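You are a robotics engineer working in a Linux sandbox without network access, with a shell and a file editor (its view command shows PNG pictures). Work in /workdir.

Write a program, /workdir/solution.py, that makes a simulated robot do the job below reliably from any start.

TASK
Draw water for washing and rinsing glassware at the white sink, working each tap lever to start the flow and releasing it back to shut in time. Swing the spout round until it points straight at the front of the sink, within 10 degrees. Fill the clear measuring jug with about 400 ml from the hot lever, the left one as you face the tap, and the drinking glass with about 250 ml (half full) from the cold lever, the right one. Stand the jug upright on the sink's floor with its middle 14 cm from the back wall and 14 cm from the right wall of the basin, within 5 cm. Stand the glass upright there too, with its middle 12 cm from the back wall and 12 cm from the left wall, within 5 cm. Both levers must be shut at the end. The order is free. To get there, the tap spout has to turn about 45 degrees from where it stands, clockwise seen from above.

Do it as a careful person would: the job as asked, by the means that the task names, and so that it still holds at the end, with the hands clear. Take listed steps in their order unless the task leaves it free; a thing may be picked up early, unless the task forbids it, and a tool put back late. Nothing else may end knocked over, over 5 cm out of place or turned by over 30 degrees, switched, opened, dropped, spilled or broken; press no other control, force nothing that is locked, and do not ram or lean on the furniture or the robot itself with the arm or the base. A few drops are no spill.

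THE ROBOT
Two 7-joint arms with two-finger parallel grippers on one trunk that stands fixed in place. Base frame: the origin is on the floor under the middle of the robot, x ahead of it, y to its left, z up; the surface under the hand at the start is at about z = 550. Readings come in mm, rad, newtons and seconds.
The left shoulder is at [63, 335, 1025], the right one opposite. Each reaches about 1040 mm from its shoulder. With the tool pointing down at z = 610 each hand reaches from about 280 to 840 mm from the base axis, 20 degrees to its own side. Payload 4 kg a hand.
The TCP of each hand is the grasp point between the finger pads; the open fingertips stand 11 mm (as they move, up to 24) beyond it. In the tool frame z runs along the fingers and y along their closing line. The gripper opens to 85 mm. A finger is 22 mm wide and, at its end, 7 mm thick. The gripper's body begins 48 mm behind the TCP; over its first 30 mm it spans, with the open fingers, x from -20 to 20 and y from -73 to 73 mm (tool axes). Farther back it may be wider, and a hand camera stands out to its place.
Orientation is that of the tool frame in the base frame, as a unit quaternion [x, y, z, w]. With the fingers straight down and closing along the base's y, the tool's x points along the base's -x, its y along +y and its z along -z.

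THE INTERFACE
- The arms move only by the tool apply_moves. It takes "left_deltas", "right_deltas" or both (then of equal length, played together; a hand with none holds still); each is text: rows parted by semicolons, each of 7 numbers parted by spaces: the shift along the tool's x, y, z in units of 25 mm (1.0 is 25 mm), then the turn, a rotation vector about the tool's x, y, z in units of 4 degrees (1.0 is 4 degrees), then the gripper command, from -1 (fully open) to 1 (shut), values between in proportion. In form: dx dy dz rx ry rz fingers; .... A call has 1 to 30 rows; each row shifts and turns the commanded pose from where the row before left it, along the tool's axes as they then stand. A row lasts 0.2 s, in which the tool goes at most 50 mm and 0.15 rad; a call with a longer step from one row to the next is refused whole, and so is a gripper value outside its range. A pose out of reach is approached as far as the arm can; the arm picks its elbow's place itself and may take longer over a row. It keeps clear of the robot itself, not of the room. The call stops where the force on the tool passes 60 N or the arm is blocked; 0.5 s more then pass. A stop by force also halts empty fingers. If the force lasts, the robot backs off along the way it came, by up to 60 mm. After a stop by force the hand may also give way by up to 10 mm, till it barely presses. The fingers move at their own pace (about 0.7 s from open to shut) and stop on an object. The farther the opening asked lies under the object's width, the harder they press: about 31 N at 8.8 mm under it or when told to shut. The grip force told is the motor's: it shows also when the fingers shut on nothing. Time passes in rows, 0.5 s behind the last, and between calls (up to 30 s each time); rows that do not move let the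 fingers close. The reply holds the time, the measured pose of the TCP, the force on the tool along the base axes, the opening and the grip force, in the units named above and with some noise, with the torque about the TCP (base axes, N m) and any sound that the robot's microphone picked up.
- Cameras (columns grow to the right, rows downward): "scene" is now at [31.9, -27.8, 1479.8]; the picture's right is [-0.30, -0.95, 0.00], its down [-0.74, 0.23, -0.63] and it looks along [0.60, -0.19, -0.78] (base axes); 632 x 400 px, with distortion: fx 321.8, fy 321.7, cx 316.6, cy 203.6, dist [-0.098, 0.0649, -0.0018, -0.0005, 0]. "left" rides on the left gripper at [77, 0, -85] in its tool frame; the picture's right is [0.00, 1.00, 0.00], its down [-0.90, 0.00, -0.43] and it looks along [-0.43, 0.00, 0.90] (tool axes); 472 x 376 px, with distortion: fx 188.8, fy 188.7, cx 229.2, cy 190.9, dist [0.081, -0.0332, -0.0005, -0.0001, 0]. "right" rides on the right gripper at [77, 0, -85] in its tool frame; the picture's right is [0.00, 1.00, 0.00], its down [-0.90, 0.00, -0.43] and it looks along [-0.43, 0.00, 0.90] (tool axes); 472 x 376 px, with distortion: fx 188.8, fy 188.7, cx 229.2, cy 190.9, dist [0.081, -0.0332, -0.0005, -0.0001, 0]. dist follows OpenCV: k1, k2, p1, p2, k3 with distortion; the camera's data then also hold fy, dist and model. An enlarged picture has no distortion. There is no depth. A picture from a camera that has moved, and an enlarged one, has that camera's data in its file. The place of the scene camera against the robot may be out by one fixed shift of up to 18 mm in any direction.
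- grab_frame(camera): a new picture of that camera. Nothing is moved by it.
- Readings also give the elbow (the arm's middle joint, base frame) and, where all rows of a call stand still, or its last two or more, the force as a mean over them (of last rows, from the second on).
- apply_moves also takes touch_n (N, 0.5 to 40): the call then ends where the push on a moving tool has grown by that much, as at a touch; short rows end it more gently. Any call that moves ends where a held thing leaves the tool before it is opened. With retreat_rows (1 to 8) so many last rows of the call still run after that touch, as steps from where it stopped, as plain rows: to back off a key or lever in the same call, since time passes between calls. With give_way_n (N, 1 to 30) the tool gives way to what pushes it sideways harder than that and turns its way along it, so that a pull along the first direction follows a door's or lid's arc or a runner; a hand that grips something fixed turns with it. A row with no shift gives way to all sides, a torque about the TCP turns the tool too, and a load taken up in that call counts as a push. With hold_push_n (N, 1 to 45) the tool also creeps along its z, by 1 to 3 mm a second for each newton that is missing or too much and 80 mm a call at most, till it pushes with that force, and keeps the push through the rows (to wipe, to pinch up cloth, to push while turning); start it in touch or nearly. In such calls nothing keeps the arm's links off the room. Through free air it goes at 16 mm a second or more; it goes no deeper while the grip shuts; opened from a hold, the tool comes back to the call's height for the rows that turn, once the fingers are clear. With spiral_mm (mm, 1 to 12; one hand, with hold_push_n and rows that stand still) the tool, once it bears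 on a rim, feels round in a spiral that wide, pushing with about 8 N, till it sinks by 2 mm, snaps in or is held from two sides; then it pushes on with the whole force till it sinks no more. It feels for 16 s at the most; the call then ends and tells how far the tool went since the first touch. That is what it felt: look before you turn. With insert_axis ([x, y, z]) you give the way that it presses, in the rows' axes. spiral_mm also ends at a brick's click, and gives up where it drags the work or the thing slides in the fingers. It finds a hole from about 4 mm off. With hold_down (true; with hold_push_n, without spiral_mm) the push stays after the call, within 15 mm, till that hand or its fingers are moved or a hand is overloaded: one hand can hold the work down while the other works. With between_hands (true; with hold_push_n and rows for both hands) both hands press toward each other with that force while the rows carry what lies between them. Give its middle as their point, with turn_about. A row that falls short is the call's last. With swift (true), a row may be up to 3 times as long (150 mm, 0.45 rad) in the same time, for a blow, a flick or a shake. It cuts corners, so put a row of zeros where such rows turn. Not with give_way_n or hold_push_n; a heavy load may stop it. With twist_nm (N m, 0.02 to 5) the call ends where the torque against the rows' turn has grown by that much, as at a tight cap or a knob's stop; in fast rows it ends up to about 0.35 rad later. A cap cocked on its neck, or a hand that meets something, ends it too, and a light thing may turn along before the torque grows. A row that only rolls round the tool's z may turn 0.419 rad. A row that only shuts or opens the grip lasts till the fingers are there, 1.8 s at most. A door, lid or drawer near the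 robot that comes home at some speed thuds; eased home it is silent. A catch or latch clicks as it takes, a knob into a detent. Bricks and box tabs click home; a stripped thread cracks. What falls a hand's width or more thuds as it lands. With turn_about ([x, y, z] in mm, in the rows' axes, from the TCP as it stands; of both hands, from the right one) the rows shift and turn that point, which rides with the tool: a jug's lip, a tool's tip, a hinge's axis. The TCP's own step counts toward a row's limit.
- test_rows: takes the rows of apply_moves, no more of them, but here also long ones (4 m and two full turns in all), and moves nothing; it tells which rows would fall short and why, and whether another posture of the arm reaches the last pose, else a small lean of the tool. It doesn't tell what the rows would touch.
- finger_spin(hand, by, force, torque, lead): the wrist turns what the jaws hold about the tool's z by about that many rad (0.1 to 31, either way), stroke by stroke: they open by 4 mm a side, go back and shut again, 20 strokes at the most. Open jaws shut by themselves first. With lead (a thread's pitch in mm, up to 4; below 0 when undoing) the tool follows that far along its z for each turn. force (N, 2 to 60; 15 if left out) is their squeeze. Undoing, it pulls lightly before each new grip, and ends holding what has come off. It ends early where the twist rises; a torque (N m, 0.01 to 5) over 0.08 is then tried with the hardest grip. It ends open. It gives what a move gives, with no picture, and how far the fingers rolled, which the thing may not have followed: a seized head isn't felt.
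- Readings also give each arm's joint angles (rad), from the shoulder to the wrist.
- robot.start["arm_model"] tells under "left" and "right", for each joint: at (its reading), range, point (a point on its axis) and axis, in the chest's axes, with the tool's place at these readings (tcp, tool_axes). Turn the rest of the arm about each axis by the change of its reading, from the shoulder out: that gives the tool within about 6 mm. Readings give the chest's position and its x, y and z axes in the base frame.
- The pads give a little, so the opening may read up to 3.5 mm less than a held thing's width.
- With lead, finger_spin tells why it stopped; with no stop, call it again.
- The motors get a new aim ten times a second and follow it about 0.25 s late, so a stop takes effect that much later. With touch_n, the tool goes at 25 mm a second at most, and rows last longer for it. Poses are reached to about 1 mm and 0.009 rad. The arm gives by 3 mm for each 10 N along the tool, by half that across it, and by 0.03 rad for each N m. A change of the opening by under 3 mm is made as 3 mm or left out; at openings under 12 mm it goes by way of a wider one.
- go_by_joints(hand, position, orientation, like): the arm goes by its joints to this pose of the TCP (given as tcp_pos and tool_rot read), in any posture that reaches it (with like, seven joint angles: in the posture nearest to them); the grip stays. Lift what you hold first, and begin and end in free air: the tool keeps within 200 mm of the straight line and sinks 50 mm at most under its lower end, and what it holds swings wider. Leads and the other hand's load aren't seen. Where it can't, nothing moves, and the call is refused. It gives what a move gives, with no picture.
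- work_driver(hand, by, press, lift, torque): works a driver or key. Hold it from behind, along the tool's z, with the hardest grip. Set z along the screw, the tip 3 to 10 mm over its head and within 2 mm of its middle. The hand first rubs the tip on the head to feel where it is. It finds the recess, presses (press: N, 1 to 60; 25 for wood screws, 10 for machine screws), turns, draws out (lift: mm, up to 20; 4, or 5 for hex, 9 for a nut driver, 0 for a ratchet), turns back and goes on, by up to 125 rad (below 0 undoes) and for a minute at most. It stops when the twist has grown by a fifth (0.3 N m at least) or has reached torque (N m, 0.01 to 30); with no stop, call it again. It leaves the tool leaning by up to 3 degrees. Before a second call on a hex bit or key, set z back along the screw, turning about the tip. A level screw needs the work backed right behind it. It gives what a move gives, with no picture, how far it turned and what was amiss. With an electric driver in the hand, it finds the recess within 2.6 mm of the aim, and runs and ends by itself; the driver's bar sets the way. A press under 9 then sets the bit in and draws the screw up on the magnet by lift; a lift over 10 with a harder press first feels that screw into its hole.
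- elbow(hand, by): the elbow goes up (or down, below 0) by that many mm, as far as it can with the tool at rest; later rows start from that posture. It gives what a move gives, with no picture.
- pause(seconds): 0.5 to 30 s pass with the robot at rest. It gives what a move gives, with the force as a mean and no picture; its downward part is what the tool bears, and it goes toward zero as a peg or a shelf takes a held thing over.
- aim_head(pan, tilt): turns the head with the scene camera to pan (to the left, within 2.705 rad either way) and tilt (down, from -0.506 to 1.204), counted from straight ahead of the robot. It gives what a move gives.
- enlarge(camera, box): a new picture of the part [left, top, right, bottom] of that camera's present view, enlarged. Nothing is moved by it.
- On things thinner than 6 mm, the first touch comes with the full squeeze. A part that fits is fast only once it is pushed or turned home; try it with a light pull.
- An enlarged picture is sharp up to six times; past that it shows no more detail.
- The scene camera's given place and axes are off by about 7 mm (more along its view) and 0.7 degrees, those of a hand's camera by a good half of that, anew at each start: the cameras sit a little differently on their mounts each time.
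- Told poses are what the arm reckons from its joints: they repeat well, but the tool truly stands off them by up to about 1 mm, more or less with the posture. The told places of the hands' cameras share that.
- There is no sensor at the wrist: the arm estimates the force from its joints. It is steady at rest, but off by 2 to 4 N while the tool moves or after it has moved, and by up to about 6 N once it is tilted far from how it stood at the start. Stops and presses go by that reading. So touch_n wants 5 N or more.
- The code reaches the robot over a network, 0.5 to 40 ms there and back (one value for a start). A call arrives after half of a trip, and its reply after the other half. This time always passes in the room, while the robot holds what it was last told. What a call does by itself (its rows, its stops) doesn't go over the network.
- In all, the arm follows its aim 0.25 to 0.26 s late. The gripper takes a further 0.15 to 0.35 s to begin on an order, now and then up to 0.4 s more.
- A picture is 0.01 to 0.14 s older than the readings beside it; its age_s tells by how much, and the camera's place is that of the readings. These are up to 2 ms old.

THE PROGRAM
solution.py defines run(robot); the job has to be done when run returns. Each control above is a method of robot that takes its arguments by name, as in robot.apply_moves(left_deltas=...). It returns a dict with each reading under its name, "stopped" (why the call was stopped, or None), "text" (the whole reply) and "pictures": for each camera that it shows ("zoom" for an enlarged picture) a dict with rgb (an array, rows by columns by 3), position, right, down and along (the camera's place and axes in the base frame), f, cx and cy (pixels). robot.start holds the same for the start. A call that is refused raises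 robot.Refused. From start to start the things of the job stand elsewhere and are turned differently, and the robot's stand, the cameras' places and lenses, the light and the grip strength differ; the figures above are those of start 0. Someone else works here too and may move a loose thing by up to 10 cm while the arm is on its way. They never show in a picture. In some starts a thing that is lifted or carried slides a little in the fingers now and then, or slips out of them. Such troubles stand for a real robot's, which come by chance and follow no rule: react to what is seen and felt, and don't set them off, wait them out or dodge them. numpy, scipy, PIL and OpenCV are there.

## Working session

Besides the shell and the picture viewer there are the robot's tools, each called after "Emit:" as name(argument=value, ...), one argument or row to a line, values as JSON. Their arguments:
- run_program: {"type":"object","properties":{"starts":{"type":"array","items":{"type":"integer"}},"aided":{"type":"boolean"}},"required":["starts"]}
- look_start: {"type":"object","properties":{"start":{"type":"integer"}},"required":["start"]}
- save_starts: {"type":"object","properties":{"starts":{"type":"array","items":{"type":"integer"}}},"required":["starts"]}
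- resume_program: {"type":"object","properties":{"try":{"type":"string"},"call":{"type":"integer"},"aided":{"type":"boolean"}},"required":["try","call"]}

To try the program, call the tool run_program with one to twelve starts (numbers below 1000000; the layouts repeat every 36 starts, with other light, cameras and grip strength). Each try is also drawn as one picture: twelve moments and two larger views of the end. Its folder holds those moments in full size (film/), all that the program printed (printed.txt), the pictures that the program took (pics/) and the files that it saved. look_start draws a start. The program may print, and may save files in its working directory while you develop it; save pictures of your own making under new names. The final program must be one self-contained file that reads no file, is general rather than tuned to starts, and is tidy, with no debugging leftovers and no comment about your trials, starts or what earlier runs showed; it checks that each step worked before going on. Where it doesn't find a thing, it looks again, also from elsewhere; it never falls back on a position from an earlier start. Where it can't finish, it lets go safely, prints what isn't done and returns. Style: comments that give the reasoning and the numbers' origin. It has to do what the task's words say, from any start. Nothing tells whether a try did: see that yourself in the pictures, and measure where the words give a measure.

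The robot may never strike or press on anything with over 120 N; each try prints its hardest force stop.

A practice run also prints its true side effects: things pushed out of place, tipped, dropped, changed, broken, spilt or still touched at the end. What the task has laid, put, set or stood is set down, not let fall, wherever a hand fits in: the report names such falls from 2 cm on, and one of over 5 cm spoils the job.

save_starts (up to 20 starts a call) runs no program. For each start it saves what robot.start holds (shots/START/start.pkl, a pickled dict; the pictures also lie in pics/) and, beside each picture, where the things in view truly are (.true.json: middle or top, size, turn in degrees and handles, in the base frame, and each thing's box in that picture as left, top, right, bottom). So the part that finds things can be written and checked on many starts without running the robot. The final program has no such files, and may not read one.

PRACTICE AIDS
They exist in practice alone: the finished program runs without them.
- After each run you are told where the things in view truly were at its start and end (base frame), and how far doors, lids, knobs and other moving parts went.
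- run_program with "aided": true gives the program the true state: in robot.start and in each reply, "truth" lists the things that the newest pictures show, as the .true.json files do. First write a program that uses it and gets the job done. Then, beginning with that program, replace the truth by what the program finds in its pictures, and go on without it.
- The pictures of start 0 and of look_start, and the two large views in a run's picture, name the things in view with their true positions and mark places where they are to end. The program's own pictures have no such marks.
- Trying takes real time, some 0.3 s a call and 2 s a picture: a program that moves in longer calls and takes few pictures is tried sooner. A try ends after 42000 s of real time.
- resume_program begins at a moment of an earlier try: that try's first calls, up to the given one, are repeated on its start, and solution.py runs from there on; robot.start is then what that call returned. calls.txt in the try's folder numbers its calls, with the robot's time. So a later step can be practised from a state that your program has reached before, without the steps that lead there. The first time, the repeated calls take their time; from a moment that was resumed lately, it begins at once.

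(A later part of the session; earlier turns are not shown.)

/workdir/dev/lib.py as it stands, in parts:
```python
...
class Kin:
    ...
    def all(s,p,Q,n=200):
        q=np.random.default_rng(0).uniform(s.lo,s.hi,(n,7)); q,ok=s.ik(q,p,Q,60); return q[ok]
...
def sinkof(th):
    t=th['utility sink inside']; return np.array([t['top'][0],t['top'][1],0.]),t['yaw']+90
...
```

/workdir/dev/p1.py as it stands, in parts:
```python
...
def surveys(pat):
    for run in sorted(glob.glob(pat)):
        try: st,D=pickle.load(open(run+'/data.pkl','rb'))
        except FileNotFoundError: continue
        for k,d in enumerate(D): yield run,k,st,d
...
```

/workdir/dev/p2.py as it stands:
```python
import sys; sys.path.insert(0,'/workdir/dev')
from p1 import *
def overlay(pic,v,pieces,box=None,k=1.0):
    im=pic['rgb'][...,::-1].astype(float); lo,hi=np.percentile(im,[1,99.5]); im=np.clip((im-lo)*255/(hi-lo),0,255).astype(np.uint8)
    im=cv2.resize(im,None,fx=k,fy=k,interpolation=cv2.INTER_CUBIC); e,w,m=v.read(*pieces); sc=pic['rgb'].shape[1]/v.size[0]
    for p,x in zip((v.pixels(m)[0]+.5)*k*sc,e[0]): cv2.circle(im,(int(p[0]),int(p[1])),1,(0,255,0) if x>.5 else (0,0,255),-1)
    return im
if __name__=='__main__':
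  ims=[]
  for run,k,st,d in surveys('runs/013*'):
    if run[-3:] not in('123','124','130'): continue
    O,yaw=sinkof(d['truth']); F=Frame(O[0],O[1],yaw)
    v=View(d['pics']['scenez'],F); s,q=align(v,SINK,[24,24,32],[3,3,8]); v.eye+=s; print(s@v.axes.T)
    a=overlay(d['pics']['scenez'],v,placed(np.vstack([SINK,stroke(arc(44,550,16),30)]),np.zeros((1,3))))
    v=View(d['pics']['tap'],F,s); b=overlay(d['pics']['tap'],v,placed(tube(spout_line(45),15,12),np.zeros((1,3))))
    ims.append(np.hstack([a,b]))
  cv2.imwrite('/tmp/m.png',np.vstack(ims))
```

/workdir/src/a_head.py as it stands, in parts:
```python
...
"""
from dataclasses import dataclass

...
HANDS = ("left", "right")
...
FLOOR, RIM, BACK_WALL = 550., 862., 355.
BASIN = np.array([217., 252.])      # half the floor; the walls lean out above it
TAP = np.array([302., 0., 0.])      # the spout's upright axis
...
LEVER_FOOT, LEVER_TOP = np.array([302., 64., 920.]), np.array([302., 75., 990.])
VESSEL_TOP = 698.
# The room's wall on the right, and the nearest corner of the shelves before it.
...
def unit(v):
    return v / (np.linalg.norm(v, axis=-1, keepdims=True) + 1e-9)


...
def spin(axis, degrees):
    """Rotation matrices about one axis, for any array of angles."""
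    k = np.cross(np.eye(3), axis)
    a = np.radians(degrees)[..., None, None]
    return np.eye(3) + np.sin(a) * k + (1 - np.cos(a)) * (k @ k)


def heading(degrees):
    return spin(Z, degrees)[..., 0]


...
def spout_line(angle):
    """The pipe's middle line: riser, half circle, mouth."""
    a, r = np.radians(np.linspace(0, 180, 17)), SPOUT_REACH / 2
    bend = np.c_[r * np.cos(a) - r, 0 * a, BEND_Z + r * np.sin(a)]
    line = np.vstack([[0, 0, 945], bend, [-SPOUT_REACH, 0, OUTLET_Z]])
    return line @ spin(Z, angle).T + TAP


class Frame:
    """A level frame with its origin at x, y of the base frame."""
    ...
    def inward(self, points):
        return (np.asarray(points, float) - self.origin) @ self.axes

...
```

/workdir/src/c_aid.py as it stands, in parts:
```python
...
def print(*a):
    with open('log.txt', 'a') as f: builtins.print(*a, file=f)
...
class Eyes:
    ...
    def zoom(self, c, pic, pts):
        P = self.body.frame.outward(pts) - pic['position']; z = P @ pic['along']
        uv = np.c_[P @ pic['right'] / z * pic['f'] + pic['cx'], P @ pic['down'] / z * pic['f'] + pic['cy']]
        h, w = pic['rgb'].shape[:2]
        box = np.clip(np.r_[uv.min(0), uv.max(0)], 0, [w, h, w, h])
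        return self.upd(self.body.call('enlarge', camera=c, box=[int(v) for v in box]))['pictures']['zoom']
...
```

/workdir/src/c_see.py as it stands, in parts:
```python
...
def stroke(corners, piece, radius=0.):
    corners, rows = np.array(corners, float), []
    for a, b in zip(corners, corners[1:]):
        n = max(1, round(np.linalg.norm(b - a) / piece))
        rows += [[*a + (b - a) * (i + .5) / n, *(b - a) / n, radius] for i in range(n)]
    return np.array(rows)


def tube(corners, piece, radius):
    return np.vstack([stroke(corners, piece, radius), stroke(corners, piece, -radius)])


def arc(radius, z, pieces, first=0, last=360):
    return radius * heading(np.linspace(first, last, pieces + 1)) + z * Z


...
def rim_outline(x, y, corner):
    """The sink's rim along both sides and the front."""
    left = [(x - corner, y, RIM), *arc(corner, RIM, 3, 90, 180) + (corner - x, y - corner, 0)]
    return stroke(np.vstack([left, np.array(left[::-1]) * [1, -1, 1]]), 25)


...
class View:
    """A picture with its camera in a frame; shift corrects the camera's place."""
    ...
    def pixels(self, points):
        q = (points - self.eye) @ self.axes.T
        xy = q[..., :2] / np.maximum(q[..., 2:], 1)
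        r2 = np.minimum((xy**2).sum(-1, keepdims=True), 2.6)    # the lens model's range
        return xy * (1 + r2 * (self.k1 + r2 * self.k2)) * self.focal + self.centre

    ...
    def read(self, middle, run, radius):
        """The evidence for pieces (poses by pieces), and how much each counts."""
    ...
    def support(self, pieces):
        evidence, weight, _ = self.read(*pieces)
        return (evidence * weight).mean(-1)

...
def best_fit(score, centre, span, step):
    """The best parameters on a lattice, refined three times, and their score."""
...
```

```bash
cd /workdir && cat > dev/ba.py <<'EOF'
import sys; sys.path.insert(0,'/workdir/dev')
from p1 import *
from p2 import overlay
from scipy.optimize import minimize
import copy
def moved(v,g,pivot=np.array([50,0,800.])):
    w=copy.copy(v); T=Rot.from_rotvec(np.radians(g[3:])@v.axes).as_matrix()
    w.eye=pivot+T@(v.eye-pivot)+g[:3]@v.axes; w.axes=v.axes@T.T; return w
def model(t):
    m={}
    m['outer']=rim_outline(t['xo'],t['yo'],t['co'])+[0,0,t['zo']-RIM,0,0,0,0]
    m['inner']=rim_outline(t['xi'],t['yi'],t['ci'])+[0,0,t['zi']-RIM,0,0,0,0]
    m['ledge']=stroke([(255,t['yl'],t['zl']),(t['xl'],t['yl'],t['zl']),(t['xl'],-t['yl'],t['zl']),(255,-t['yl'],t['zl'])],25)
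    m['d1']=stroke(arc(t['r1'],t['z1'],24)+[t['du'],0,0],30)
    m['d2']=stroke(arc(t['r2'],t['z2'],16)+[t['du'],0,0],30)
    m['d3']=stroke(arc(t['r3'],551,16)+[t['du'],0,0],30)
    m['riser']=tube([(t['tu'],0,965),(t['tu'],0,1110)],15,t['tr'])
    m['lev']=np.vstack([tube([(t['lu'],s*t['lv0'],935),(t['lu'],s*t['lv1'],985)],12,t['lr']) for s in(1,-1)])
    return m
t=dict(xo=248,yo=280,co=40,zo=862,xi=236,yi=268,ci=28,zi=862,xl=346,yl=280,zl=860,du=21,r1=27,z1=552,r2=19,z2=552,r3=42,tu=302,tr=11,lu=302,lv0=66.4,lv1=74.2,lr=6)
t={k:float(v) for k,v in t.items()}
cams=[]
for run,k,st,d in surveys('runs/013*'):
    O,yaw=sinkof(d['truth']); F=Frame(O[0],O[1],yaw)
    for c,ks in(('scene',('scenez','tap')),('left',('leftz',)),('right',('rightz',))):
        cams.append(dict(run=run,c=c,pics=[d['pics'][k] for k in ks],v=[View(d['pics'][k],F) for k in ks],g=np.zeros(6)))
def pcs(o): return o[None,:,:3],o[None,:,3:6],o[:,6]
def camscore(c,g,o): return sum(moved(v,g).support(pcs(o))[0] for v in c['v'])
def fitcam(c,o,first):
    if first:
        v=c['v'][0]
        def sc(G):
            T=spin(v.axes[2],-G[:,3]).swapaxes(1,2); pv=np.array([50,0,800.])
            return v.support(((o[:,:3]-pv)@T+pv-(G[:,:3]@v.axes)[:,None],o[:,3:6]@T,o[:,6]))
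        g,q=best_fit(sc,np.zeros(4),[27,27,32,1],[3,3,8,.5]); c['g']=np.r_[g[:3],0,0,g[3]]
    S=np.array([2,2,4,.4,.4,.3])
    r=minimize(lambda x:-camscore(c,c['g']+x*S,o)+.004*(((c['g']+x*S)[3:]/.5)**2).sum(),np.zeros(6),method='Powell',options=dict(xtol=.05,ftol=1e-4),bounds=[(-3,3)]*6)
    c['g']=c['g']+r.x*S; return -r.fun
for it in range(4):
    o=np.vstack(list(model(t).values())); q=[fitcam(c,o,it==0) for c in cams]
    W=[[moved(v,c['g']) for v in c['v']] for c in cams]
    def tot(t,names):
        m=model(t); o=np.vstack([m[n] for n in names]); return np.mean([v.support(pcs(o))[0] for w in W for v in w])
    grp=dict(outer='xo yo co zo',inner='xi yi ci zi',ledge='xl yl zl',d1='r1 z1',d2='r2 z2',d3='r3',riser='tu tr',lev='lu lv0 lv1 lr'); grp['d1 d2 d3']='du'
    for n,ks in grp.items():
        for k in ks.split():
            D=np.arange(-4,4.1,.5); s=[tot({**t,k:t[k]+x},n.split()) for x in D]; t[k]+=D[np.argmax(s)]
    print(it,'%.3f'%np.mean(q),{k:float(v) for k,v in t.items()},{n:round(float(tot(t,[n])),2) for n in model(t)},flush=True)
for n in('scene','left','right'):
    E=np.array([np.r_[(w[0].eye-c['v'][0].eye),c['g'][3:]] for c,w in zip(cams,W) if c['c']==n]); print(n,E.mean(0),E.std(0))
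    E=np.array([c['g'] for c in cams if c['c']==n]); print(' g',E.mean(0),E.std(0))
o=np.vstack(list(model(t).values()))
cv2.imwrite('/tmp/m.png',np.vstack([np.hstack([overlay(p,v,pcs(o),k=1.5) for p,v in zip(cams[i]['pics'],W[i])]) for i in(24,27)]))
EOF
time OMP_NUM_THREADS=1 python dev/ba.py
```

```text
0 1.711 {'xo': 247.5, 'yo': 279.0, 'co': 37.0, 'zo': 862.0, 'xi': 237.5, 'yi': 269.5, 'ci': 25.0, 'zi': 863.0, 'xl': 346.0, 'yl': 277.0, 'zl': 859.5, 'du': 22.0, 'r1': 27.5, 'z1': 554.5, 'r2': 23.0, 'z2': 556.0, 'r3': 44.5, 'tu': 302.0, 'tr': 7.5, 'lu': 300.5, 'lv0': 65.4, 'lv1': 74.2, 'lr': 4.0} {'outer': 2.07, 'inner': 1.46, 'ledge': 1.4, 'd1': 1.58, 'd2': 1.32, 'd3': 0.71, 'riser': 0.79, 'lev': 1.32}
1 2.057 {'xo': 247.5, 'yo': 279.0, 'co': 37.0, 'zo': 862.0, 'xi': 237.5, 'yi': 269.5, 'ci': 25.0, 'zi': 863.0, 'xl': 346.0, 'yl': 277.0, 'zl': 859.5, 'du': 22.5, 'r1': 28.0, 'z1': 553.5, 'r2': 27.0, 'z2': 552.0, 'r3': 44.5, 'tu': 299.0, 'tr': 7.0, 'lu': 297.0, 'lv0': 65.4, 'lv1': 73.2, 'lr': 4.0} {'outer': 2.12, 'inner': 1.57, 'ledge': 1.42, 'd1': 1.6, 'd2': 1.55, 'd3': 0.73, 'riser': 0.92, 'lev': 1.45}
2 2.096 {'xo': 247.5, 'yo': 279.0, 'co': 37.0, 'zo': 862.0, 'xi': 237.5, 'yi': 269.5, 'ci': 25.0, 'zi': 863.5, 'xl': 346.5, 'yl': 277.0, 'zl': 859.5, 'du': 23.0, 'r1': 28.0, 'z1': 552.5, 'r2': 28.5, 'z2': 552.5, 'r3': 44.5, 'tu': 298.5, 'tr': 6.5, 'lu': 297.0, 'lv0': 65.4, 'lv1': 73.2, 'lr': 4.0} {'outer': 2.12, 'inner': 1.57, 'ledge': 1.43, 'd1': 1.62, 'd2': 1.62, 'd3': 0.73, 'riser': 0.92, 'lev': 1.5}
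3 2.110 {'xo': 247.0, 'yo': 279.0, 'co': 36.5, 'zo': 861.5, 'xi': 237.5, 'yi': 269.5, 'ci': 25.0, 'zi': 863.5, 'xl': 346.5, 'yl': 277.0, 'zl': 859.5, 'du': 23.0, 'r1': 28.5, 'z1': 552.0, 'r2': 28.5, 'z2': 551.5, 'r3': 44.5, 'tu': 298.5, 'tr': 6.5, 'lu': 297.0, 'lv0': 65.4, 'lv1': 73.2, 'lr': 4.0} {'outer': 2.12, 'inner': 1.57, 'ledge': 1.44, 'd1': 1.63, 'd2': 1.63, 'd3': 0.74, 'riser': 0.95, 'lev': 1.51}
scene [-2.85 -3.32 -0.43  0.06 -0.21 -0.03] [15.95  9.71  7.7   0.29  0.37  0.33]
 g [ 3.11  0.29 -0.58  0.06 -0.21 -0.03] [11.15  9.51 10.52  0.29  0.37  0.33]
left [-1.9  -1.69 -0.17 -0.07  0.19 -0.02] [3.89 3.24 4.82 0.28 0.31 0.24]
 g [ 4.07 -1.32  0.76 -0.07  0.19 -0.02] [4.96 3.97 3.56 0.28 0.31 0.24]
right [ 1.95  1.63  1.73  0.04 -0.24  0.33] [5.17 3.19 4.19 0.22 0.23 0.36]
 g [ 2.03 -0.8  -0.41  0.04 -0.24  0.33] [2.85 4.88 5.03 0.22 0.23 0.36]
real	1m27.011s
user	1m25.776s
sys	0m0.842s
```

View /tmp/m.png

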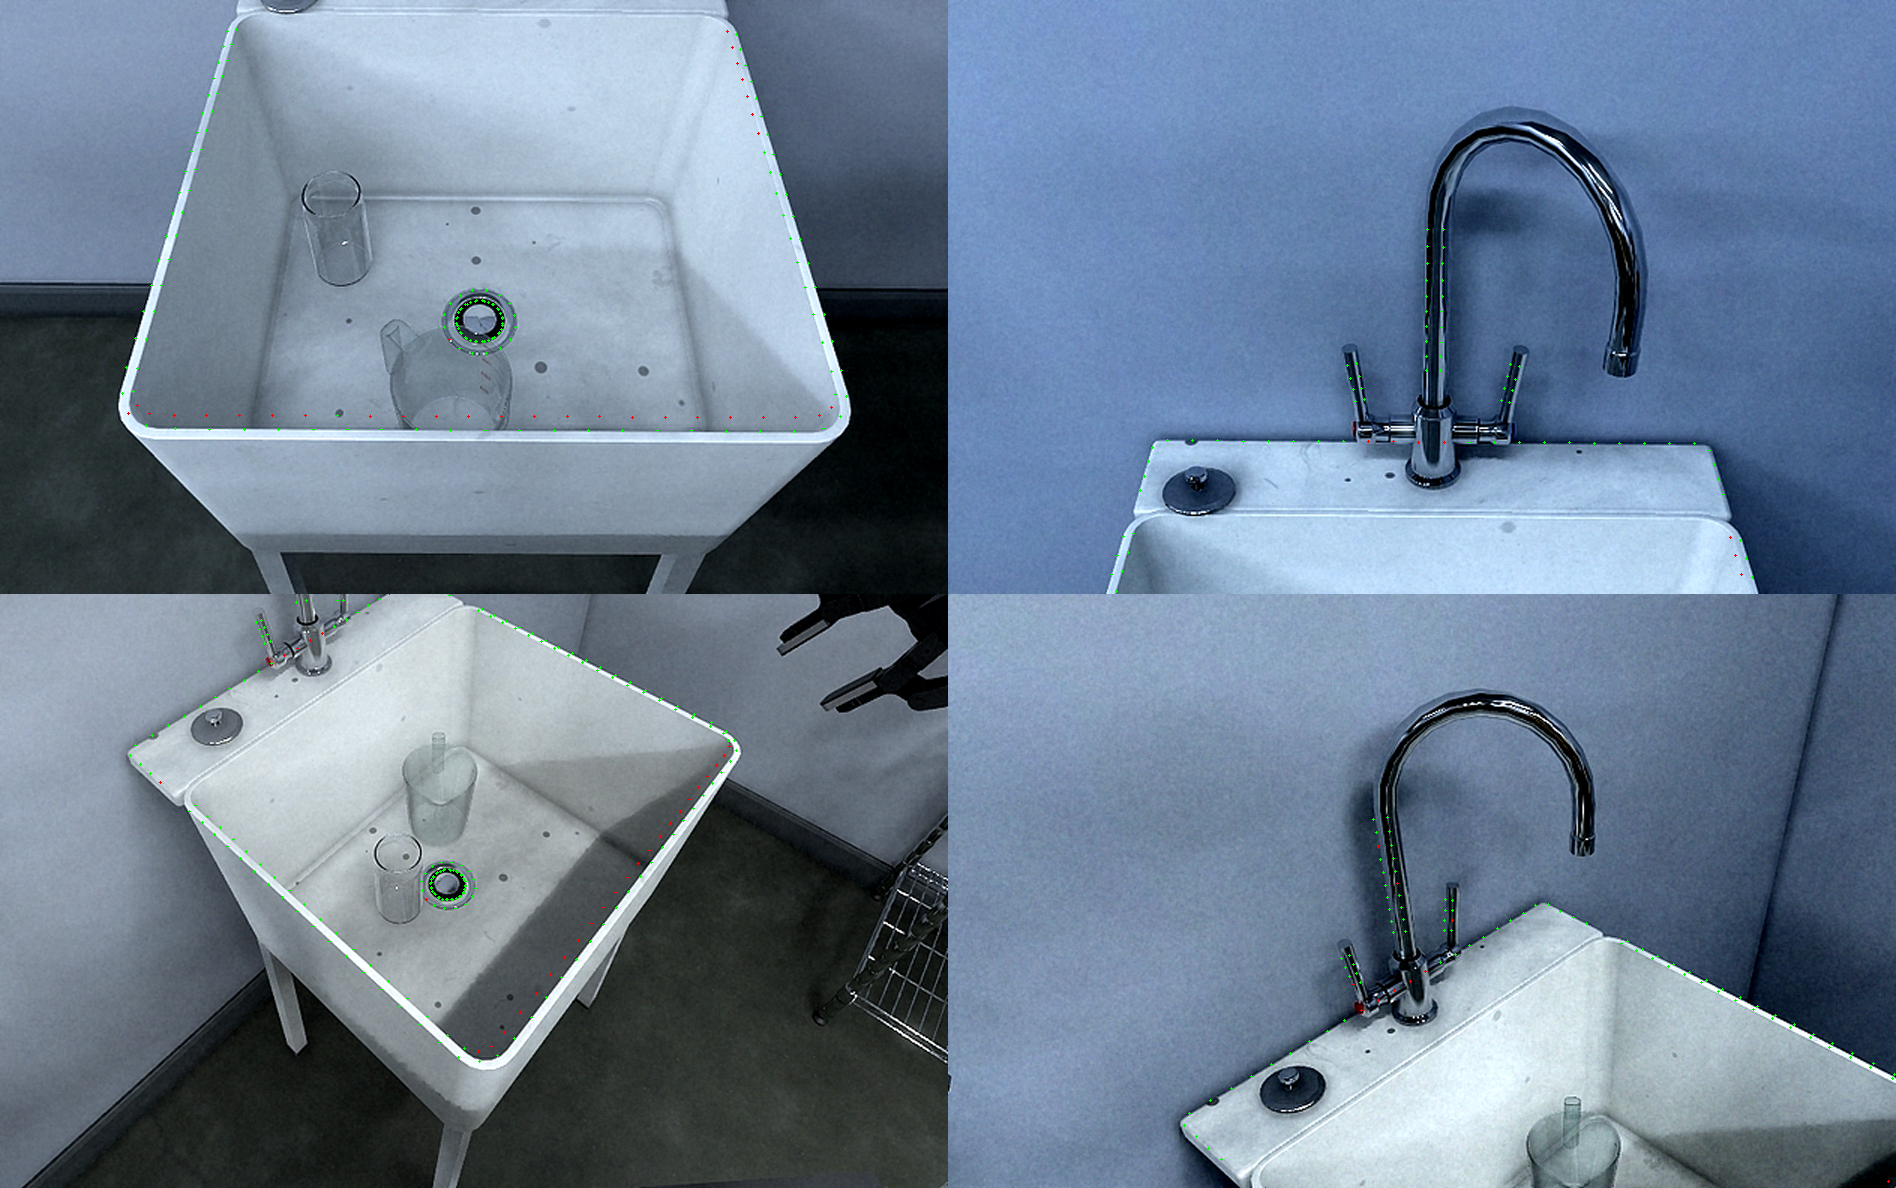

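```bash
cd /workdir && python - <<'EOF'
s=open('dev/ba.py').read()
s=s.replace("def moved(","""_init=View.__init__
def init(self,picture,frame,shift=0.,shrink=1):
    _init(self,picture,frame,shift,shrink)
    g=cv2.GaussianBlur(np.sqrt(picture['rgb'].astype(np.float32).mean(2)+4),(0,0),1.)
    sl=np.dstack(np.gradient(g)[::-1]); m=np.linalg.norm(sl,axis=2)
    self.slope=sl/(cv2.GaussianBlur(m,(0,0),3)+2*np.median(m))[...,None]
def support(self,pieces):
    middle,run,radius=pieces
    middle = middle + radius[:, None] * unit(np.cross(run, middle-self.eye))
    a, b = self.pixels(middle - run / 2), self.pixels(middle + run / 2)
    w=unit(b-a); s=cv2.remap(self.slope,((a+b)/2).astype(np.float32),None,cv2.INTER_LINEAR)
    return (s[...,0]*w[...,1]-s[...,1]*w[...,0]).mean(-1)
View.__init__=init; View.support=support
def flip(o): return o*[1,1,1,-1,-1,-1,1]
def rod(c,piece,r): return np.vstack([stroke(c,piece,r),stroke(c[::-1],piece,r)])
def moved(""",1)
s=s.replace("m['inner']=rim_outline(t['xi'],t['yi'],t['ci'])+","m['inner']=flip(rim_outline(t['xi'],t['yi'],t['ci']))+")
s=s.replace("m['ledge']=stroke([(255,t['yl'],t['zl']),(t['xl'],t['yl'],t['zl']),(t['xl'],-t['yl'],t['zl']),(255,-t['yl'],t['zl'])],25)","m['ledge']=flip(stroke([(255,t['yl'],t['zl']),(t['xl'],t['yl'],t['zl']),(t['xl'],-t['yl'],t['zl']),(255,-t['yl'],t['zl'])],25))")
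s=s.replace("m['d1']=stroke(arc(t['r1'],t['z1'],24)+[t['du'],0,0],30)","m['d1']=flip(stroke(arc(t['r1'],t['z1'],24)+[t['du'],0,0],30))")
s=s.replace("m['d3']=stroke(arc(t['r3'],551,16)+[t['du'],0,0],30)","m['d3']=flip(stroke(arc(t['r3'],551,16)+[t['du'],0,0],30))")
s=s.replace("tube(","rod(")
s=s.replace("for it in range(4):","""print({n:round(float(np.mean([v.support(pcs(o))[0] for c in cams if c['c']!='scene' for v in c['v']])),2) for n,o in model(t).items()})
for it in range(4):""")
open('dev/ba2.py','w').write(s)
EOF
time OMP_NUM_THREADS=1 python dev/ba2.py
```

```text
{'outer': 0.44, 'inner': 0.19, 'ledge': 0.28, 'd1': 0.29, 'd2': 0.18, 'd3': 0.3, 'riser': 0.08, 'lev': 0.13}
0 0.821 {'xo': 248.0, 'yo': 279.5, 'co': 36.0, 'zo': 862.0, 'xi': 239.0, 'yi': 270.5, 'ci': 25.0, 'zi': 861.5, 'xl': 346.0, 'yl': 276.5, 'zl': 859.5, 'du': 24.5, 'r1': 30.5, 'z1': 556.0, 'r2': 17.5, 'z2': 556.0, 'r3': 46.0, 'tu': 302.0, 'tr': 10.0, 'lu': 301.0, 'lv0': 64.9, 'lv1': 73.7, 'lr': 5.5} {'outer': 1.2, 'inner': 0.8, 'ledge': 0.86, 'd1': 1.06, 'd2': 0.61, 'd3': 0.51, 'riser': 0.18, 'lev': 0.54}
1 1.248 {'xo': 248.0, 'yo': 279.5, 'co': 34.0, 'zo': 861.5, 'xi': 239.0, 'yi': 271.0, 'ci': 24.5, 'zi': 861.0, 'xl': 346.5, 'yl': 277.0, 'zl': 859.5, 'du': 25.0, 'r1': 30.0, 'z1': 555.5, 'r2': 20.5, 'z2': 558.5, 'r3': 47.0, 'tu': 301.0, 'tr': 8.5, 'lu': 299.5, 'lv0': 63.900000000000006, 'lv1': 72.7, 'lr': 5.0} {'outer': 1.34, 'inner': 1.0, 'ledge': 0.91, 'd1': 1.22, 'd2': 1.08, 'd3': 0.58, 'riser': 0.25, 'lev': 0.72}
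2 1.330 {'xo': 248.0, 'yo': 279.5, 'co': 33.5, 'zo': 861.5, 'xi': 239.0, 'yi': 271.0, 'ci': 24.0, 'zi': 861.0, 'xl': 346.5, 'yl': 277.0, 'zl': 859.5, 'du': 25.5, 'r1': 30.0, 'z1': 555.0, 'r2': 20.5, 'z2': 558.0, 'r3': 47.0, 'tu': 297.5, 'tr': 8.5, 'lu': 298.0, 'lv0': 63.900000000000006, 'lv1': 71.7, 'lr': 5.0} {'outer': 1.35, 'inner': 1.01, 'ledge': 0.92, 'd1': 1.22, 'd2': 1.09, 'd3': 0.59, 'riser': 0.27, 'lev': 0.79}
3 1.341 {'xo': 248.0, 'yo': 279.5, 'co': 33.5, 'zo': 861.5, 'xi': 239.0, 'yi': 271.0, 'ci': 24.0, 'zi': 861.0, 'xl': 347.0, 'yl': 277.0, 'zl': 859.5, 'du': 25.5, 'r1': 30.0, 'z1': 554.5, 'r2': 20.5, 'z2': 557.5, 'r3': 47.0, 'tu': 297.0, 'tr': 8.5, 'lu': 297.0, 'lv0': 63.900000000000006, 'lv1': 71.7, 'lr': 5.0} {'outer': 1.36, 'inner': 1.01, 'ledge': 0.92, 'd1': 1.23, 'd2': 1.1, 'd3': 0.59, 'riser': 0.29, 'lev': 0.8}
scene [ 0.09 -0.09  0.55  0.01  0.04 -0.18] [8.72 9.3  6.98 0.33 0.42 0.34]
 g [ 2.44 -0.81 -0.31  0.01  0.04 -0.18] [10.72  7.8   9.32  0.33  0.42  0.34]
left [-2.41  0.43  0.83  0.04  0.16 -0.06] [3.04 2.52 3.66 0.17 0.25 0.22]
 g [ 3.83 -0.48 -1.45  0.04  0.16 -0.06] [4.99 3.89 3.49 0.17 0.25 0.22]
right [ 0.09 -0.56  0.73  0.1   0.02  0.33] [2.07 3.12 4.38 0.23 0.25 0.36]
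 g [ 2.06  0.01 -0.96  0.1   0.02  0.33] [2.37 3.88 4.63 0.23 0.25 0.36]
real	1m17.296s
user	1m12.274s
sys	0m4.792s
```

View /tmp/m.png

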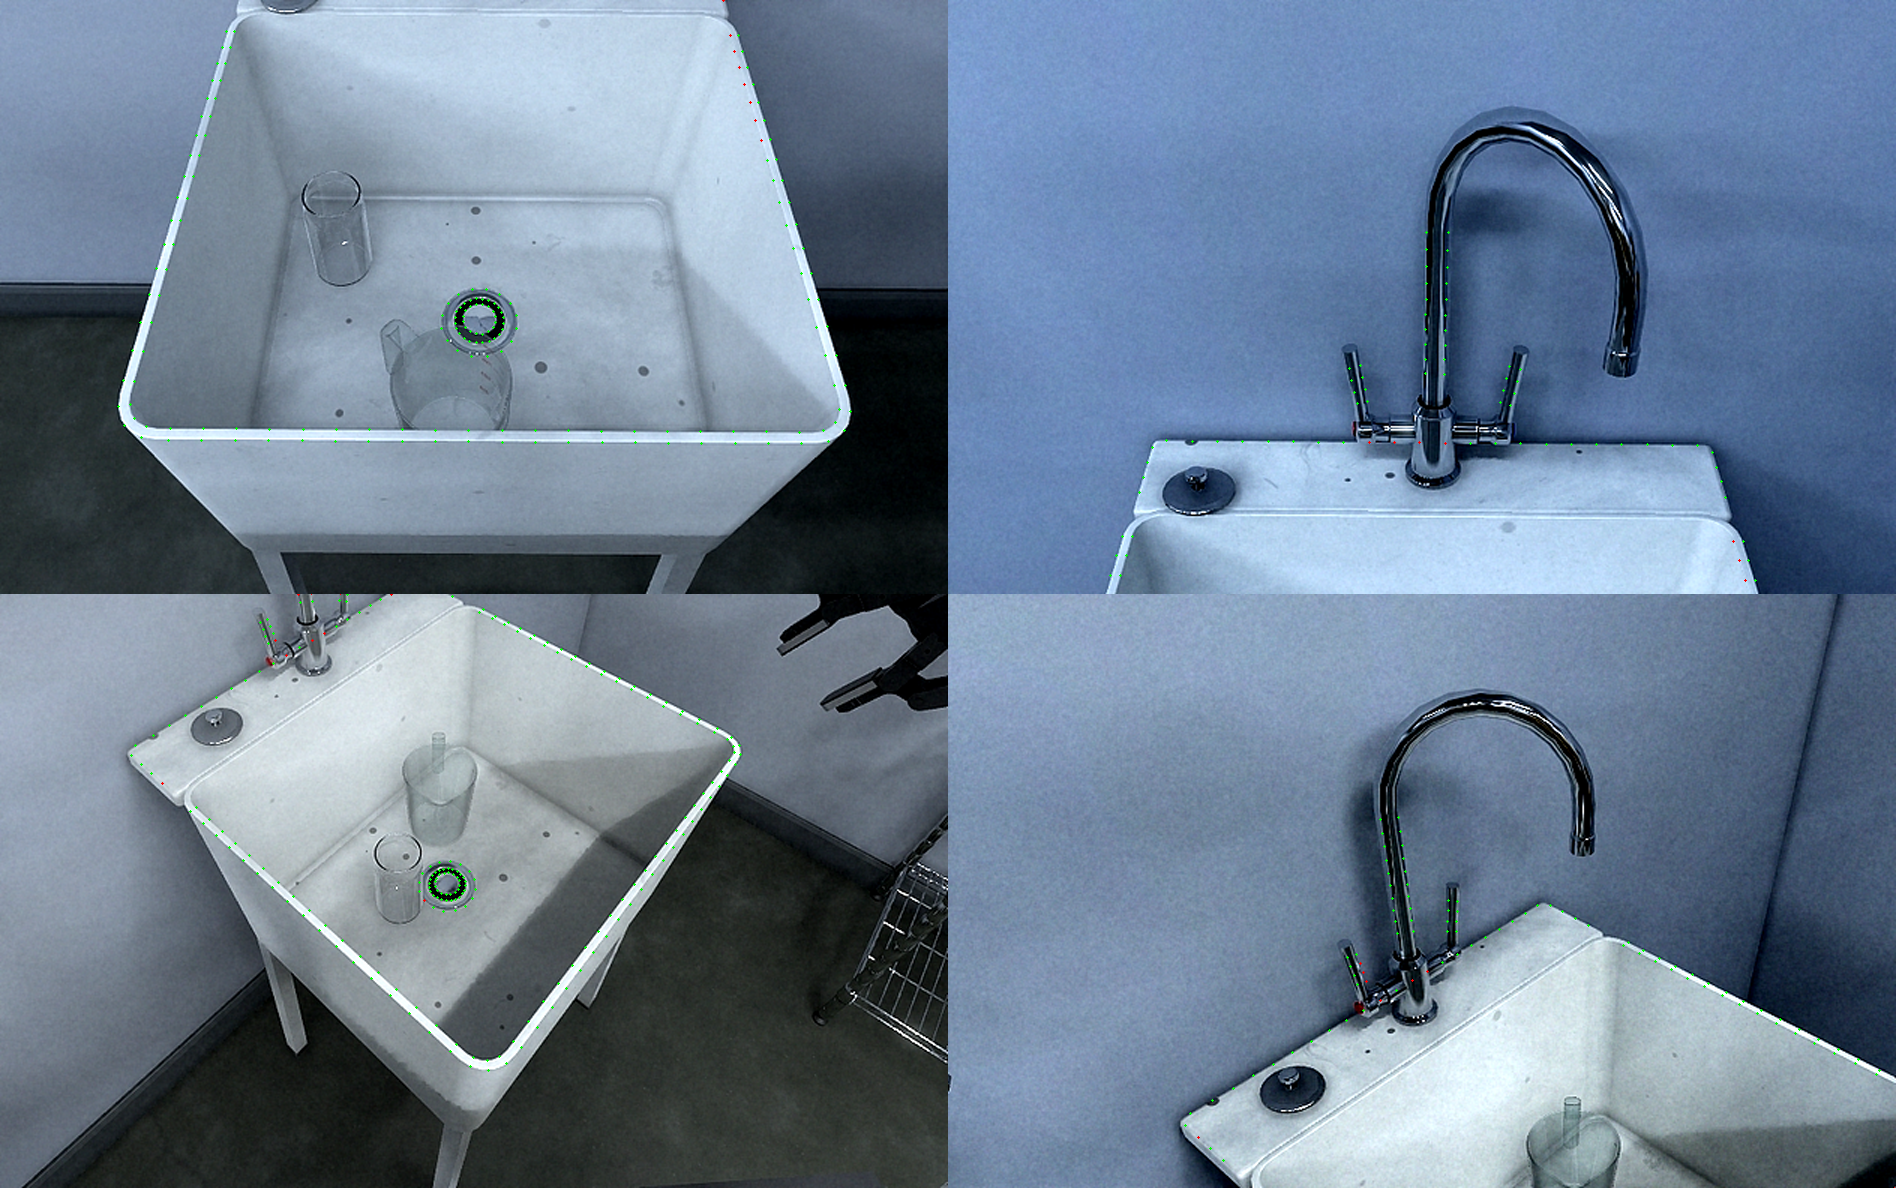

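```bash
cd /workdir && cp src/c_see.py dev/c_see_old.py && cat > src/c_see.py <<'EOF'
# -------------------------------------------------------------------- seeing
#
# Things are found by their outlines, since clear walls show little else. An
# outline is a table of short pieces: middle (3), run (3) and a radius by which
# the piece moves sideways, to the edge of a round body as the camera sees it.

def stroke(corners, piece=30, radius=0.):
    corners, rows = np.array(corners, float), []
    for a, b in zip(corners, corners[1:]):
        n = max(1, round(np.linalg.norm(b - a) / piece))
        rows += [[*a + (b - a) * (i + .5) / n, *(b - a) / n, radius] for i in range(n)]
    return np.array(rows)


def arc(radius, z, pieces, first=0, last=360):
    return radius * heading(np.linspace(first, last, pieces + 1)) + z * Z


def flanks(foot, top):
    """The two sides of a vessel with these radii at its foot and its top."""
    return np.array([[0, 0, FLOOR + 145 * s, 0, 0, 14, sign * (foot + s * (top - foot))]
                     for s in np.arange(.05, 1, .1) for sign in (1, -1)])


def rim_edge(x, y, corner):
    """Along the left side, the front and the right side of the sink's rim."""
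    left = np.array([(x - corner, y, RIM), *arc(corner, RIM, 3, 90, 180) + (corner - x, y - corner, 0)])
    return np.vstack([left, left[::-1] * [1, -1, 1]])


# The sink's edges run with their brighter side on the left, seen from above:
# the rim's top, the ledge, and both sides of the drain's black seal.
SINK = np.vstack([stroke(rim_edge(248, 279.5, 34)), stroke(rim_edge(239, 271, 24)[::-1]),
                  stroke([(255, -277, 859.5), (347, -277, 859.5), (347, 277, 859.5), (255, 277, 859.5)]),
                  stroke(arc(30, 554.5, 20)[::-1] + DRAIN), stroke(arc(20.5, 557.5, 12) + DRAIN)])
GLASS = np.vstack([stroke(arc(33, 696, 24)), stroke(arc(35, 555, 12)), flanks(35, 35)])
JUG_BODY = np.vstack([stroke(arc(59.5, 695, 32)), stroke(arc(50, 551, 16)), flanks(50, 59.5)])
JUG = np.vstack([stroke([(-72, 0, 695), (-68, 9, 695), *arc(59.5, 695, 26, 132, -132),
                         (-68, -9, 695), (-72, 0, 695)], 12), JUG_BODY[32:]]
                + [stroke([(60, y, 686), (89, y, 686), (97, y, 676), (101, y, 600)], 10) for y in (10, -10)])
# The edges of the open finger pads, in the tool frame.
PADS = np.vstack([stroke(np.array(edge) * [1, side, 1], 3) for side in (1, -1) for edge in (
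    [(-11, 42.5, -24), (-11, 42.5, 11), (11, 42.5, 11), (11, 49.5, 11)],
    [(11, 43.5, 9), (11, 43.5, -26)], [(11, 49.5, 9), (11, 49.5, -24)])])
CAMERA = np.array([77., 0., -85.])      # a hand's camera, in the tool frame
DIRECTIONS = 12


def motions(poses):
    """Rotations and shifts for poses of x, y, yaw and, where given, a lift and
    tilts about x and y. The tilts are about the height of the sink's rim."""
    poses = np.pad(poses, ((0, 0), (0, 6 - poses.shape[1])))
    T = spin(X, poses[:, 4]) @ spin(Y, poses[:, 5]) @ spin(Z, poses[:, 2])
    return T, poses[:, [0, 1, 3]] + RIM * (Z - T[..., 2])


def placed(outline, poses):
    """An outline's pieces (poses by pieces): middles, runs and radii."""
    T, shift = motions(poses)
    T = T.swapaxes(1, 2)
    return outline[:, :3] @ T + shift[:, None], outline[:, 3:6] @ T, outline[:, 6]


class View:
    """A picture and its camera, in a frame."""

    def __init__(self, picture, frame, shift=0., shrink=1):
        self.eye = frame.inward(picture["position"]) + shift
        self.axes = np.array([picture[k] for k in ("right", "down", "along")]) @ frame.axes
        self.focal = picture["f"] / shrink
        self.centre = (np.array([picture["cx"], picture["cy"]]) + .5) / shrink - .5
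        self.k1, self.k2 = picture.get("dist", (0, 0))[:2]
        grey = cv2.resize(picture["rgb"].astype(np.float32).mean(2), None,
                          fx=1 / shrink, fy=1 / shrink, interpolation=cv2.INTER_AREA)
        self.grey = np.sqrt(grey + 4)       # evens out the grain
        self.size = np.array(grey.shape[::-1])

    def correct(self, seeming):
        """Move the camera so that a sink that seemed to be at a pose is in its place."""
        (T,), (shift,) = motions(seeming[None])
        self.eye, self.axes = (self.eye - shift) @ T, self.axes @ T
        return self

    @cached_property
    def slope(self):
        """The way in which the picture gets brighter. It is scaled by the grain
        and the clutter nearby, so that a faint edge counts nearly as much as a
        strong one."""
        slope = np.dstack(np.gradient(cv2.GaussianBlur(self.grey, (0, 0), 1))[::-1])
        size = np.linalg.norm(slope, axis=2)
        return slope / (cv2.GaussianBlur(size, (0, 0), 3) + 2 * np.median(size) + 1e-6)[..., None]

    @cached_property
    def lines(self):
        """For each direction a sheet that tells how much a pixel looks like an
        edge or a thin line, scaled like the slope; chance gives 0."""
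        y, x = np.mgrid[-9:10, -9:10].astype(np.float32)
        energy = []
        for a in np.arange(DIRECTIONS) * np.pi / DIRECTIONS:
            along, across = x * np.cos(a) + y * np.sin(a), y * np.cos(a) - x * np.sin(a)
            bell = np.exp(-(along / 3.5)**2 / 2 - across**2 / 2)
            ridge = bell * (across**2 - (bell * across**2).sum() / bell.sum())
            parts = [cv2.filter2D(self.grey, -1, kernel) for kernel in (bell * across, ridge)]
            energy.append(np.hypot(*[part / (np.median(np.abs(part)) + 1e-6) for part in parts]))
        energy = np.array(energy) / np.median(energy)
        energy /= cv2.GaussianBlur(energy.mean(0), (0, 0), 3) + 1
        return (energy - energy.mean()).astype(np.float32).reshape(-1, self.size[0])

    def pixels(self, points):
        q = (points - self.eye) @ self.axes.T
        xy = q[..., :2] / np.maximum(q[..., 2:], 1)
        r2 = np.minimum((xy**2).sum(-1, keepdims=True), 2.6)    # the lens model's range
        return xy * (1 + r2 * (self.k1 + r2 * self.k2)) * self.focal + self.centre

    def crossing(self, points, z):
        """Where the lines of sight to the points cross a height."""
        sight = points - self.eye
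        return self.eye[:2] + sight[..., :2] * (z - self.eye[2]) / sight[..., 2:]

    def project(self, middle, run, radius):
        """The pieces' places and directions in the picture."""
        if radius.any():
            middle = middle + radius[:, None] * unit(np.cross(run, middle - self.eye))
        a, b = self.pixels(middle - run / 2), self.pixels(middle + run / 2)
        return (a + b) / 2, unit(b - a)

    def contrast(self, pieces):
        """How much brighter it is on the pieces' left than on their right."""
        at, way = self.project(*pieces)
        slope = sample(self.slope, at)
        return (slope[..., 0] * way[..., 1] - slope[..., 1] * way[..., 0]).mean(-1)

    def support(self, pieces, in_basin=False):
        """The mean evidence for lines along the pieces, and the share of them
        that is seen. A piece that points at the camera shows nothing."""
        middle, run, _ = pieces
        at, way = self.project(*pieces)
        sheet = np.rint(np.arctan2(way[..., 1], way[..., 0]) * DIRECTIONS / np.pi) % DIRECTIONS
        evidence = sample(self.lines, at + sheet[..., None] * [0, self.size[1]])
        seen = (((at > 2) & (at < self.size - 3)).all(-1)
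                * np.linalg.norm(np.cross(unit(run), unit(middle - self.eye)), axis=-1))
        if in_basin:    # the drain's rings outdo anything clear in front of them
            seen *= np.linalg.norm(self.crossing(middle, FLOOR) - DRAIN[:2], axis=-1) > 50
            if self.eye[2] > RIM:
                seen *= (np.abs(self.crossing(middle, RIM)) < (235, 267)).all(-1)
        return np.stack([(evidence * seen).mean(-1), seen.mean(-1)])


def sample(image, at):
    return cv2.remap(image, at.astype(np.float32), None, cv2.INTER_LINEAR)


def lattice(centre, span, step):
    axes = [np.arange(-round(s / d), round(s / d) + 1) * d for s, d in zip(span, step)]
    return centre + np.stack(np.meshgrid(*axes, indexing="ij"), -1).reshape(-1, len(axes))


def scores(score, tried):
    return np.concatenate([score(tried[i:i + 500]) for i in range(0, len(tried), 500)])


def best_fit(score, centre, span, step):
    """The best parameters on a lattice, refined three times, and their score."""
    span, step = np.array(span, float), np.array(step, float)
    for _ in range(4):
        tried = lattice(centre, span, step)
        values = scores(score, tried)
        centre, span, step = tried[values.argmax()], step * (span > 0), step / 2
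    return centre, values.max()


def sink_score(view):
    # A seeming tilt is the camera's error, which is seldom over half a degree.
    return lambda poses: view.contrast(placed(SINK, poses)) - .02 * (poses[:, 4:]**2).sum(1)


def seeming_sink(coarse, fine):
    """The sink's pose as a camera has it, from a shrunk view and a full one.
    The cameras' told places are out by up to 30 mm."""
    pose, _ = best_fit(sink_score(coarse), np.zeros(4), [36, 36, 3, 24], [6, 6, 1.5, 8])
    pose = np.r_[pose, 0, 0]
    for _ in range(2):
        step = [1.5, 1.5, .2, 2, .3, .3]
        pose, score = best_fit(sink_score(fine), pose, step, step)
    return pose, score


def mount_error(picture, frame, p, R):
    """How far a hand's camera sits off its told place (tool frame), from where
    it sees the open finger pads."""
    view = View(picture, frame)
    return best_fit(lambda tried: view.support(
        ((PADS[:, :3] - tried[:, None]) @ R.T + p, PADS[:, 3:6] @ R.T, PADS[:, 6]))[0],
        np.zeros(3), [12] * 3, [1] * 3)


def vessel_score(views, outline):
    """Mean evidence for a vessel's poses; what is little seen is marked down."""
    def score(poses):
        pieces = placed(outline, poses)
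        evidence, seen = sum(view.support(pieces, True) for view in views)
        return evidence / (seen + .15 * len(views))
    return score


def find_vessel(views, vessel, centre=(0, 0), span=BASIN):
    """The best pose of a vessel on the floor, its score, and the score of the
    best rival place. The round body is searched for first, then the yaw."""
    body, whole = (JUG_BODY, JUG) if vessel.pinch else (GLASS, GLASS)
    tried = lattice(np.r_[centre, 0], [*span, 0], [3, 3, 1])
    tried = tried[(np.abs(tried[:, :2]) < BASIN - vessel.posts[0, 1] + 18).all(1)]
    values, found = scores(vessel_score(views, body), tried), []
    for _ in range(4):
        peak = tried[values.argmax()]
        values[np.linalg.norm(tried - peak, axis=1) < 20] = -np.inf
        found.append(best_fit(vessel_score(views, whole), peak, [4, 4, 180 * (vessel.pinch > 0)], [2, 2, 4]))
    found.sort(key=lambda fit: -fit[1])
    return *found[0], found[1][1]


EOF
sed -i 's/^from dataclasses import dataclass/from dataclasses import dataclass\nfrom functools import cached_property/; s/^VESSEL_TOP = 698./DRAIN = np.array([25.5, 0., 0.])\nVESSEL_TOP = 698./' src/a_head.py
cat > dev/p3.py <<'EOF'
import sys; sys.path.insert(0,'/workdir/dev')
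from p1 import *
def rod(c,piece,r): return np.vstack([stroke(c,piece,r),stroke(c[::-1],piece,r)])
E=[]
for run,k,st,d in surveys('runs/013*'):
    t0=time.time(); O,yaw=sinkof(d['truth']); F=Frame(O[0],O[1],yaw); o=''; A=[]
    for h in HANDS:
        R=F.axes.T@Rot.from_quat(st[h+'_tool_rot']).as_matrix(); m,q=mount_error(st['pictures'][h],F,F.inward(st[h+'_tcp_pos']),R); o+=' m%.1f'%q
        R2=F.axes.T@Rot.from_quat(d['readings'][h+'_tool_rot']).as_matrix()
        for pic,RR in((st['pictures'][h],R),(d['pics'][h+'z'],R2)):
            v=View(pic,F,RR@m); s,q=seeming_sink(View(pic,F,RR@m,2),v); e=v.eye.copy(); v.correct(s); A.append(np.r_[s,e-v.eye]); o+=' %.2f'%q
    E.append(A); A=np.array(A)
    pic=d['pics']['scenez']; s,q=seeming_sink(View(pic,F,0,2),View(pic,F)); o+=' scene %.2f'%q
    for sh,kind,r in((1,'c',9),(1,'c',11),(2,'c',9),(2,'c',11),(3,'l',0),(4,'l',0),(5,'l',0)):
        v=View(d['pics']['tap'],F,0,sh).correct(s); L=spout_line(0)[3:]-TAP; out=rod(L,15,r)
        f=(lambda P:v.contrast(P)) if kind=='c' else (lambda P:v.support(P)[0])
        a,q=best_fit(lambda G:f(placed(out,np.c_[np.tile(TAP[:2],(len(G),1)),G])),[0],[90],[1]); o+=' | %.1f %.2f'%(a[0]-45,q)
    print(run[-3:],o,'%.1fs'%(time.time()-t0),flush=True)
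E=np.array(E); print(E.mean(0));print(E.std(0)); print(E.mean(1).mean(0),E.mean(1).std(0)); print(np.abs(E.mean(1)).max(0))
EOF
OMP_NUM_THREADS=1 python dev/p3.py
```

```text
100  m2.1 1.31 1.39 m2.1 1.31 1.35 scene 1.45 | -1.5 0.62 | -0.2 0.62 | -1.4 0.85 | -0.6 0.88 | -3.9 2.03 | -4.1 2.24 | -0.6 2.30 12.2s
101  m2.1 1.36 1.31 m1.6 1.14 1.30 scene 1.54 | -1.9 0.72 | -0.5 0.75 | -1.6 0.82 | -0.9 0.85 | -2.0 2.12 | -1.5 2.30 | -1.5 2.46 12.1s
102  m1.9 1.34 1.32 m1.8 1.18 1.23 scene 1.54 | -1.5 0.69 | 0.0 0.69 | -1.6 0.80 | -0.6 0.80 | -0.5 2.57 | -0.5 2.65 | -49.5 2.90 12.1s
105  m2.1 1.39 1.30 m1.8 1.21 1.18 scene 1.43 | -1.6 0.62 | -0.2 0.66 | -1.6 0.80 | -0.5 0.87 | -4.8 2.10 | -0.5 2.02 | -0.1 2.14 12.4s
106  m1.9 1.37 1.30 m1.5 1.12 1.31 scene 1.60 | -1.6 0.77 | -0.5 0.76 | -1.1 0.88 | -0.8 0.94 | -3.5 2.23 | -2.0 2.38 | -2.1 2.33 12.9s
109  m1.8 1.27 1.46 m2.0 1.30 1.34 scene 1.63 | -1.4 0.73 | 0.1 0.72 | -1.5 0.87 | -0.4 0.88 | -4.0 2.28 | -0.4 2.40 | -0.2 2.63 13.9s
115  m1.7 1.18 1.22 m1.9 1.21 1.44 scene 1.60 | -1.9 0.70 | -0.4 0.75 | -2.1 0.86 | -1.0 0.86 | -5.2 2.25 | -0.9 2.28 | -1.1 2.41 14.5s
122  m1.9 1.09 1.29 m2.0 1.17 1.26 scene 1.35 | -1.0 0.51 | -3.2 0.40 | -0.9 0.59 | -6.5 0.50 | -10.5 1.28 | -9.5 1.15 | -9.1 1.13 14.3s
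123  m2.1 1.24 1.34 m2.2 1.30 1.53 scene 1.50 | -1.8 0.71 | -0.2 0.68 | -1.9 0.85 | -0.8 0.85 | -3.8 2.30 | -46.9 2.49 | -47.0 2.53 13.1s
124  m1.9 1.13 1.27 m1.9 1.26 1.41 scene 1.57 | -1.0 0.86 | -2.6 0.85 | -3.4 1.14 | -0.6 1.17 | -5.6 2.67 | -7.4 3.10 | -7.9 3.46 13.3s
130  m2.1 1.26 1.50 m1.9 1.17 1.11 scene 1.40 | -1.9 0.60 | -0.6 0.70 | -2.1 0.81 | -1.1 0.85 | -1.9 2.04 | -1.8 2.24 | -1.5 2.28 11.9s
132  m1.6 1.04 1.29 m2.0 1.21 1.40 scene 1.60 | -2.2 0.81 | -2.1 0.82 | -2.2 1.09 | -1.5 1.14 | -9.5 2.31 | -5.8 2.77 | -7.4 3.15 12.2s
[[ 0.8  -0.28 -0.06 -4.   -0.04 -0.03  0.91  0.23 -4.57]
 [ 3.   -0.89  0.04 -2.85 -0.01 -0.21  1.14 -0.84 -3.41]
 [ 1.16 -1.56  0.19 -3.92 -0.23 -0.07  1.19 -0.54 -3.48]
 [ 0.69  0.64  0.27 -3.56 -0.14 -0.12  1.28  0.94 -3.39]]
[[1.97 1.22 0.23 0.76 0.2  0.19 0.79 1.37 0.79]
 [1.86 1.33 0.23 1.52 0.2  0.24 1.09 0.91 0.83]
 [1.84 1.96 0.35 0.87 0.25 0.13 0.97 1.12 0.69]
 [2.08 1.69 0.32 1.78 0.21 0.28 1.32 1.56 1.01]]
[ 1.41 -0.52  0.11 -3.58 -0.1  -0.11  1.13 -0.05 -3.71] [1.45 0.78 0.15 0.65 0.09 0.15 0.63 0.53 0.35]
[3.33 1.83 0.31 4.69 0.28 0.29 2.07 0.91 4.45]
```

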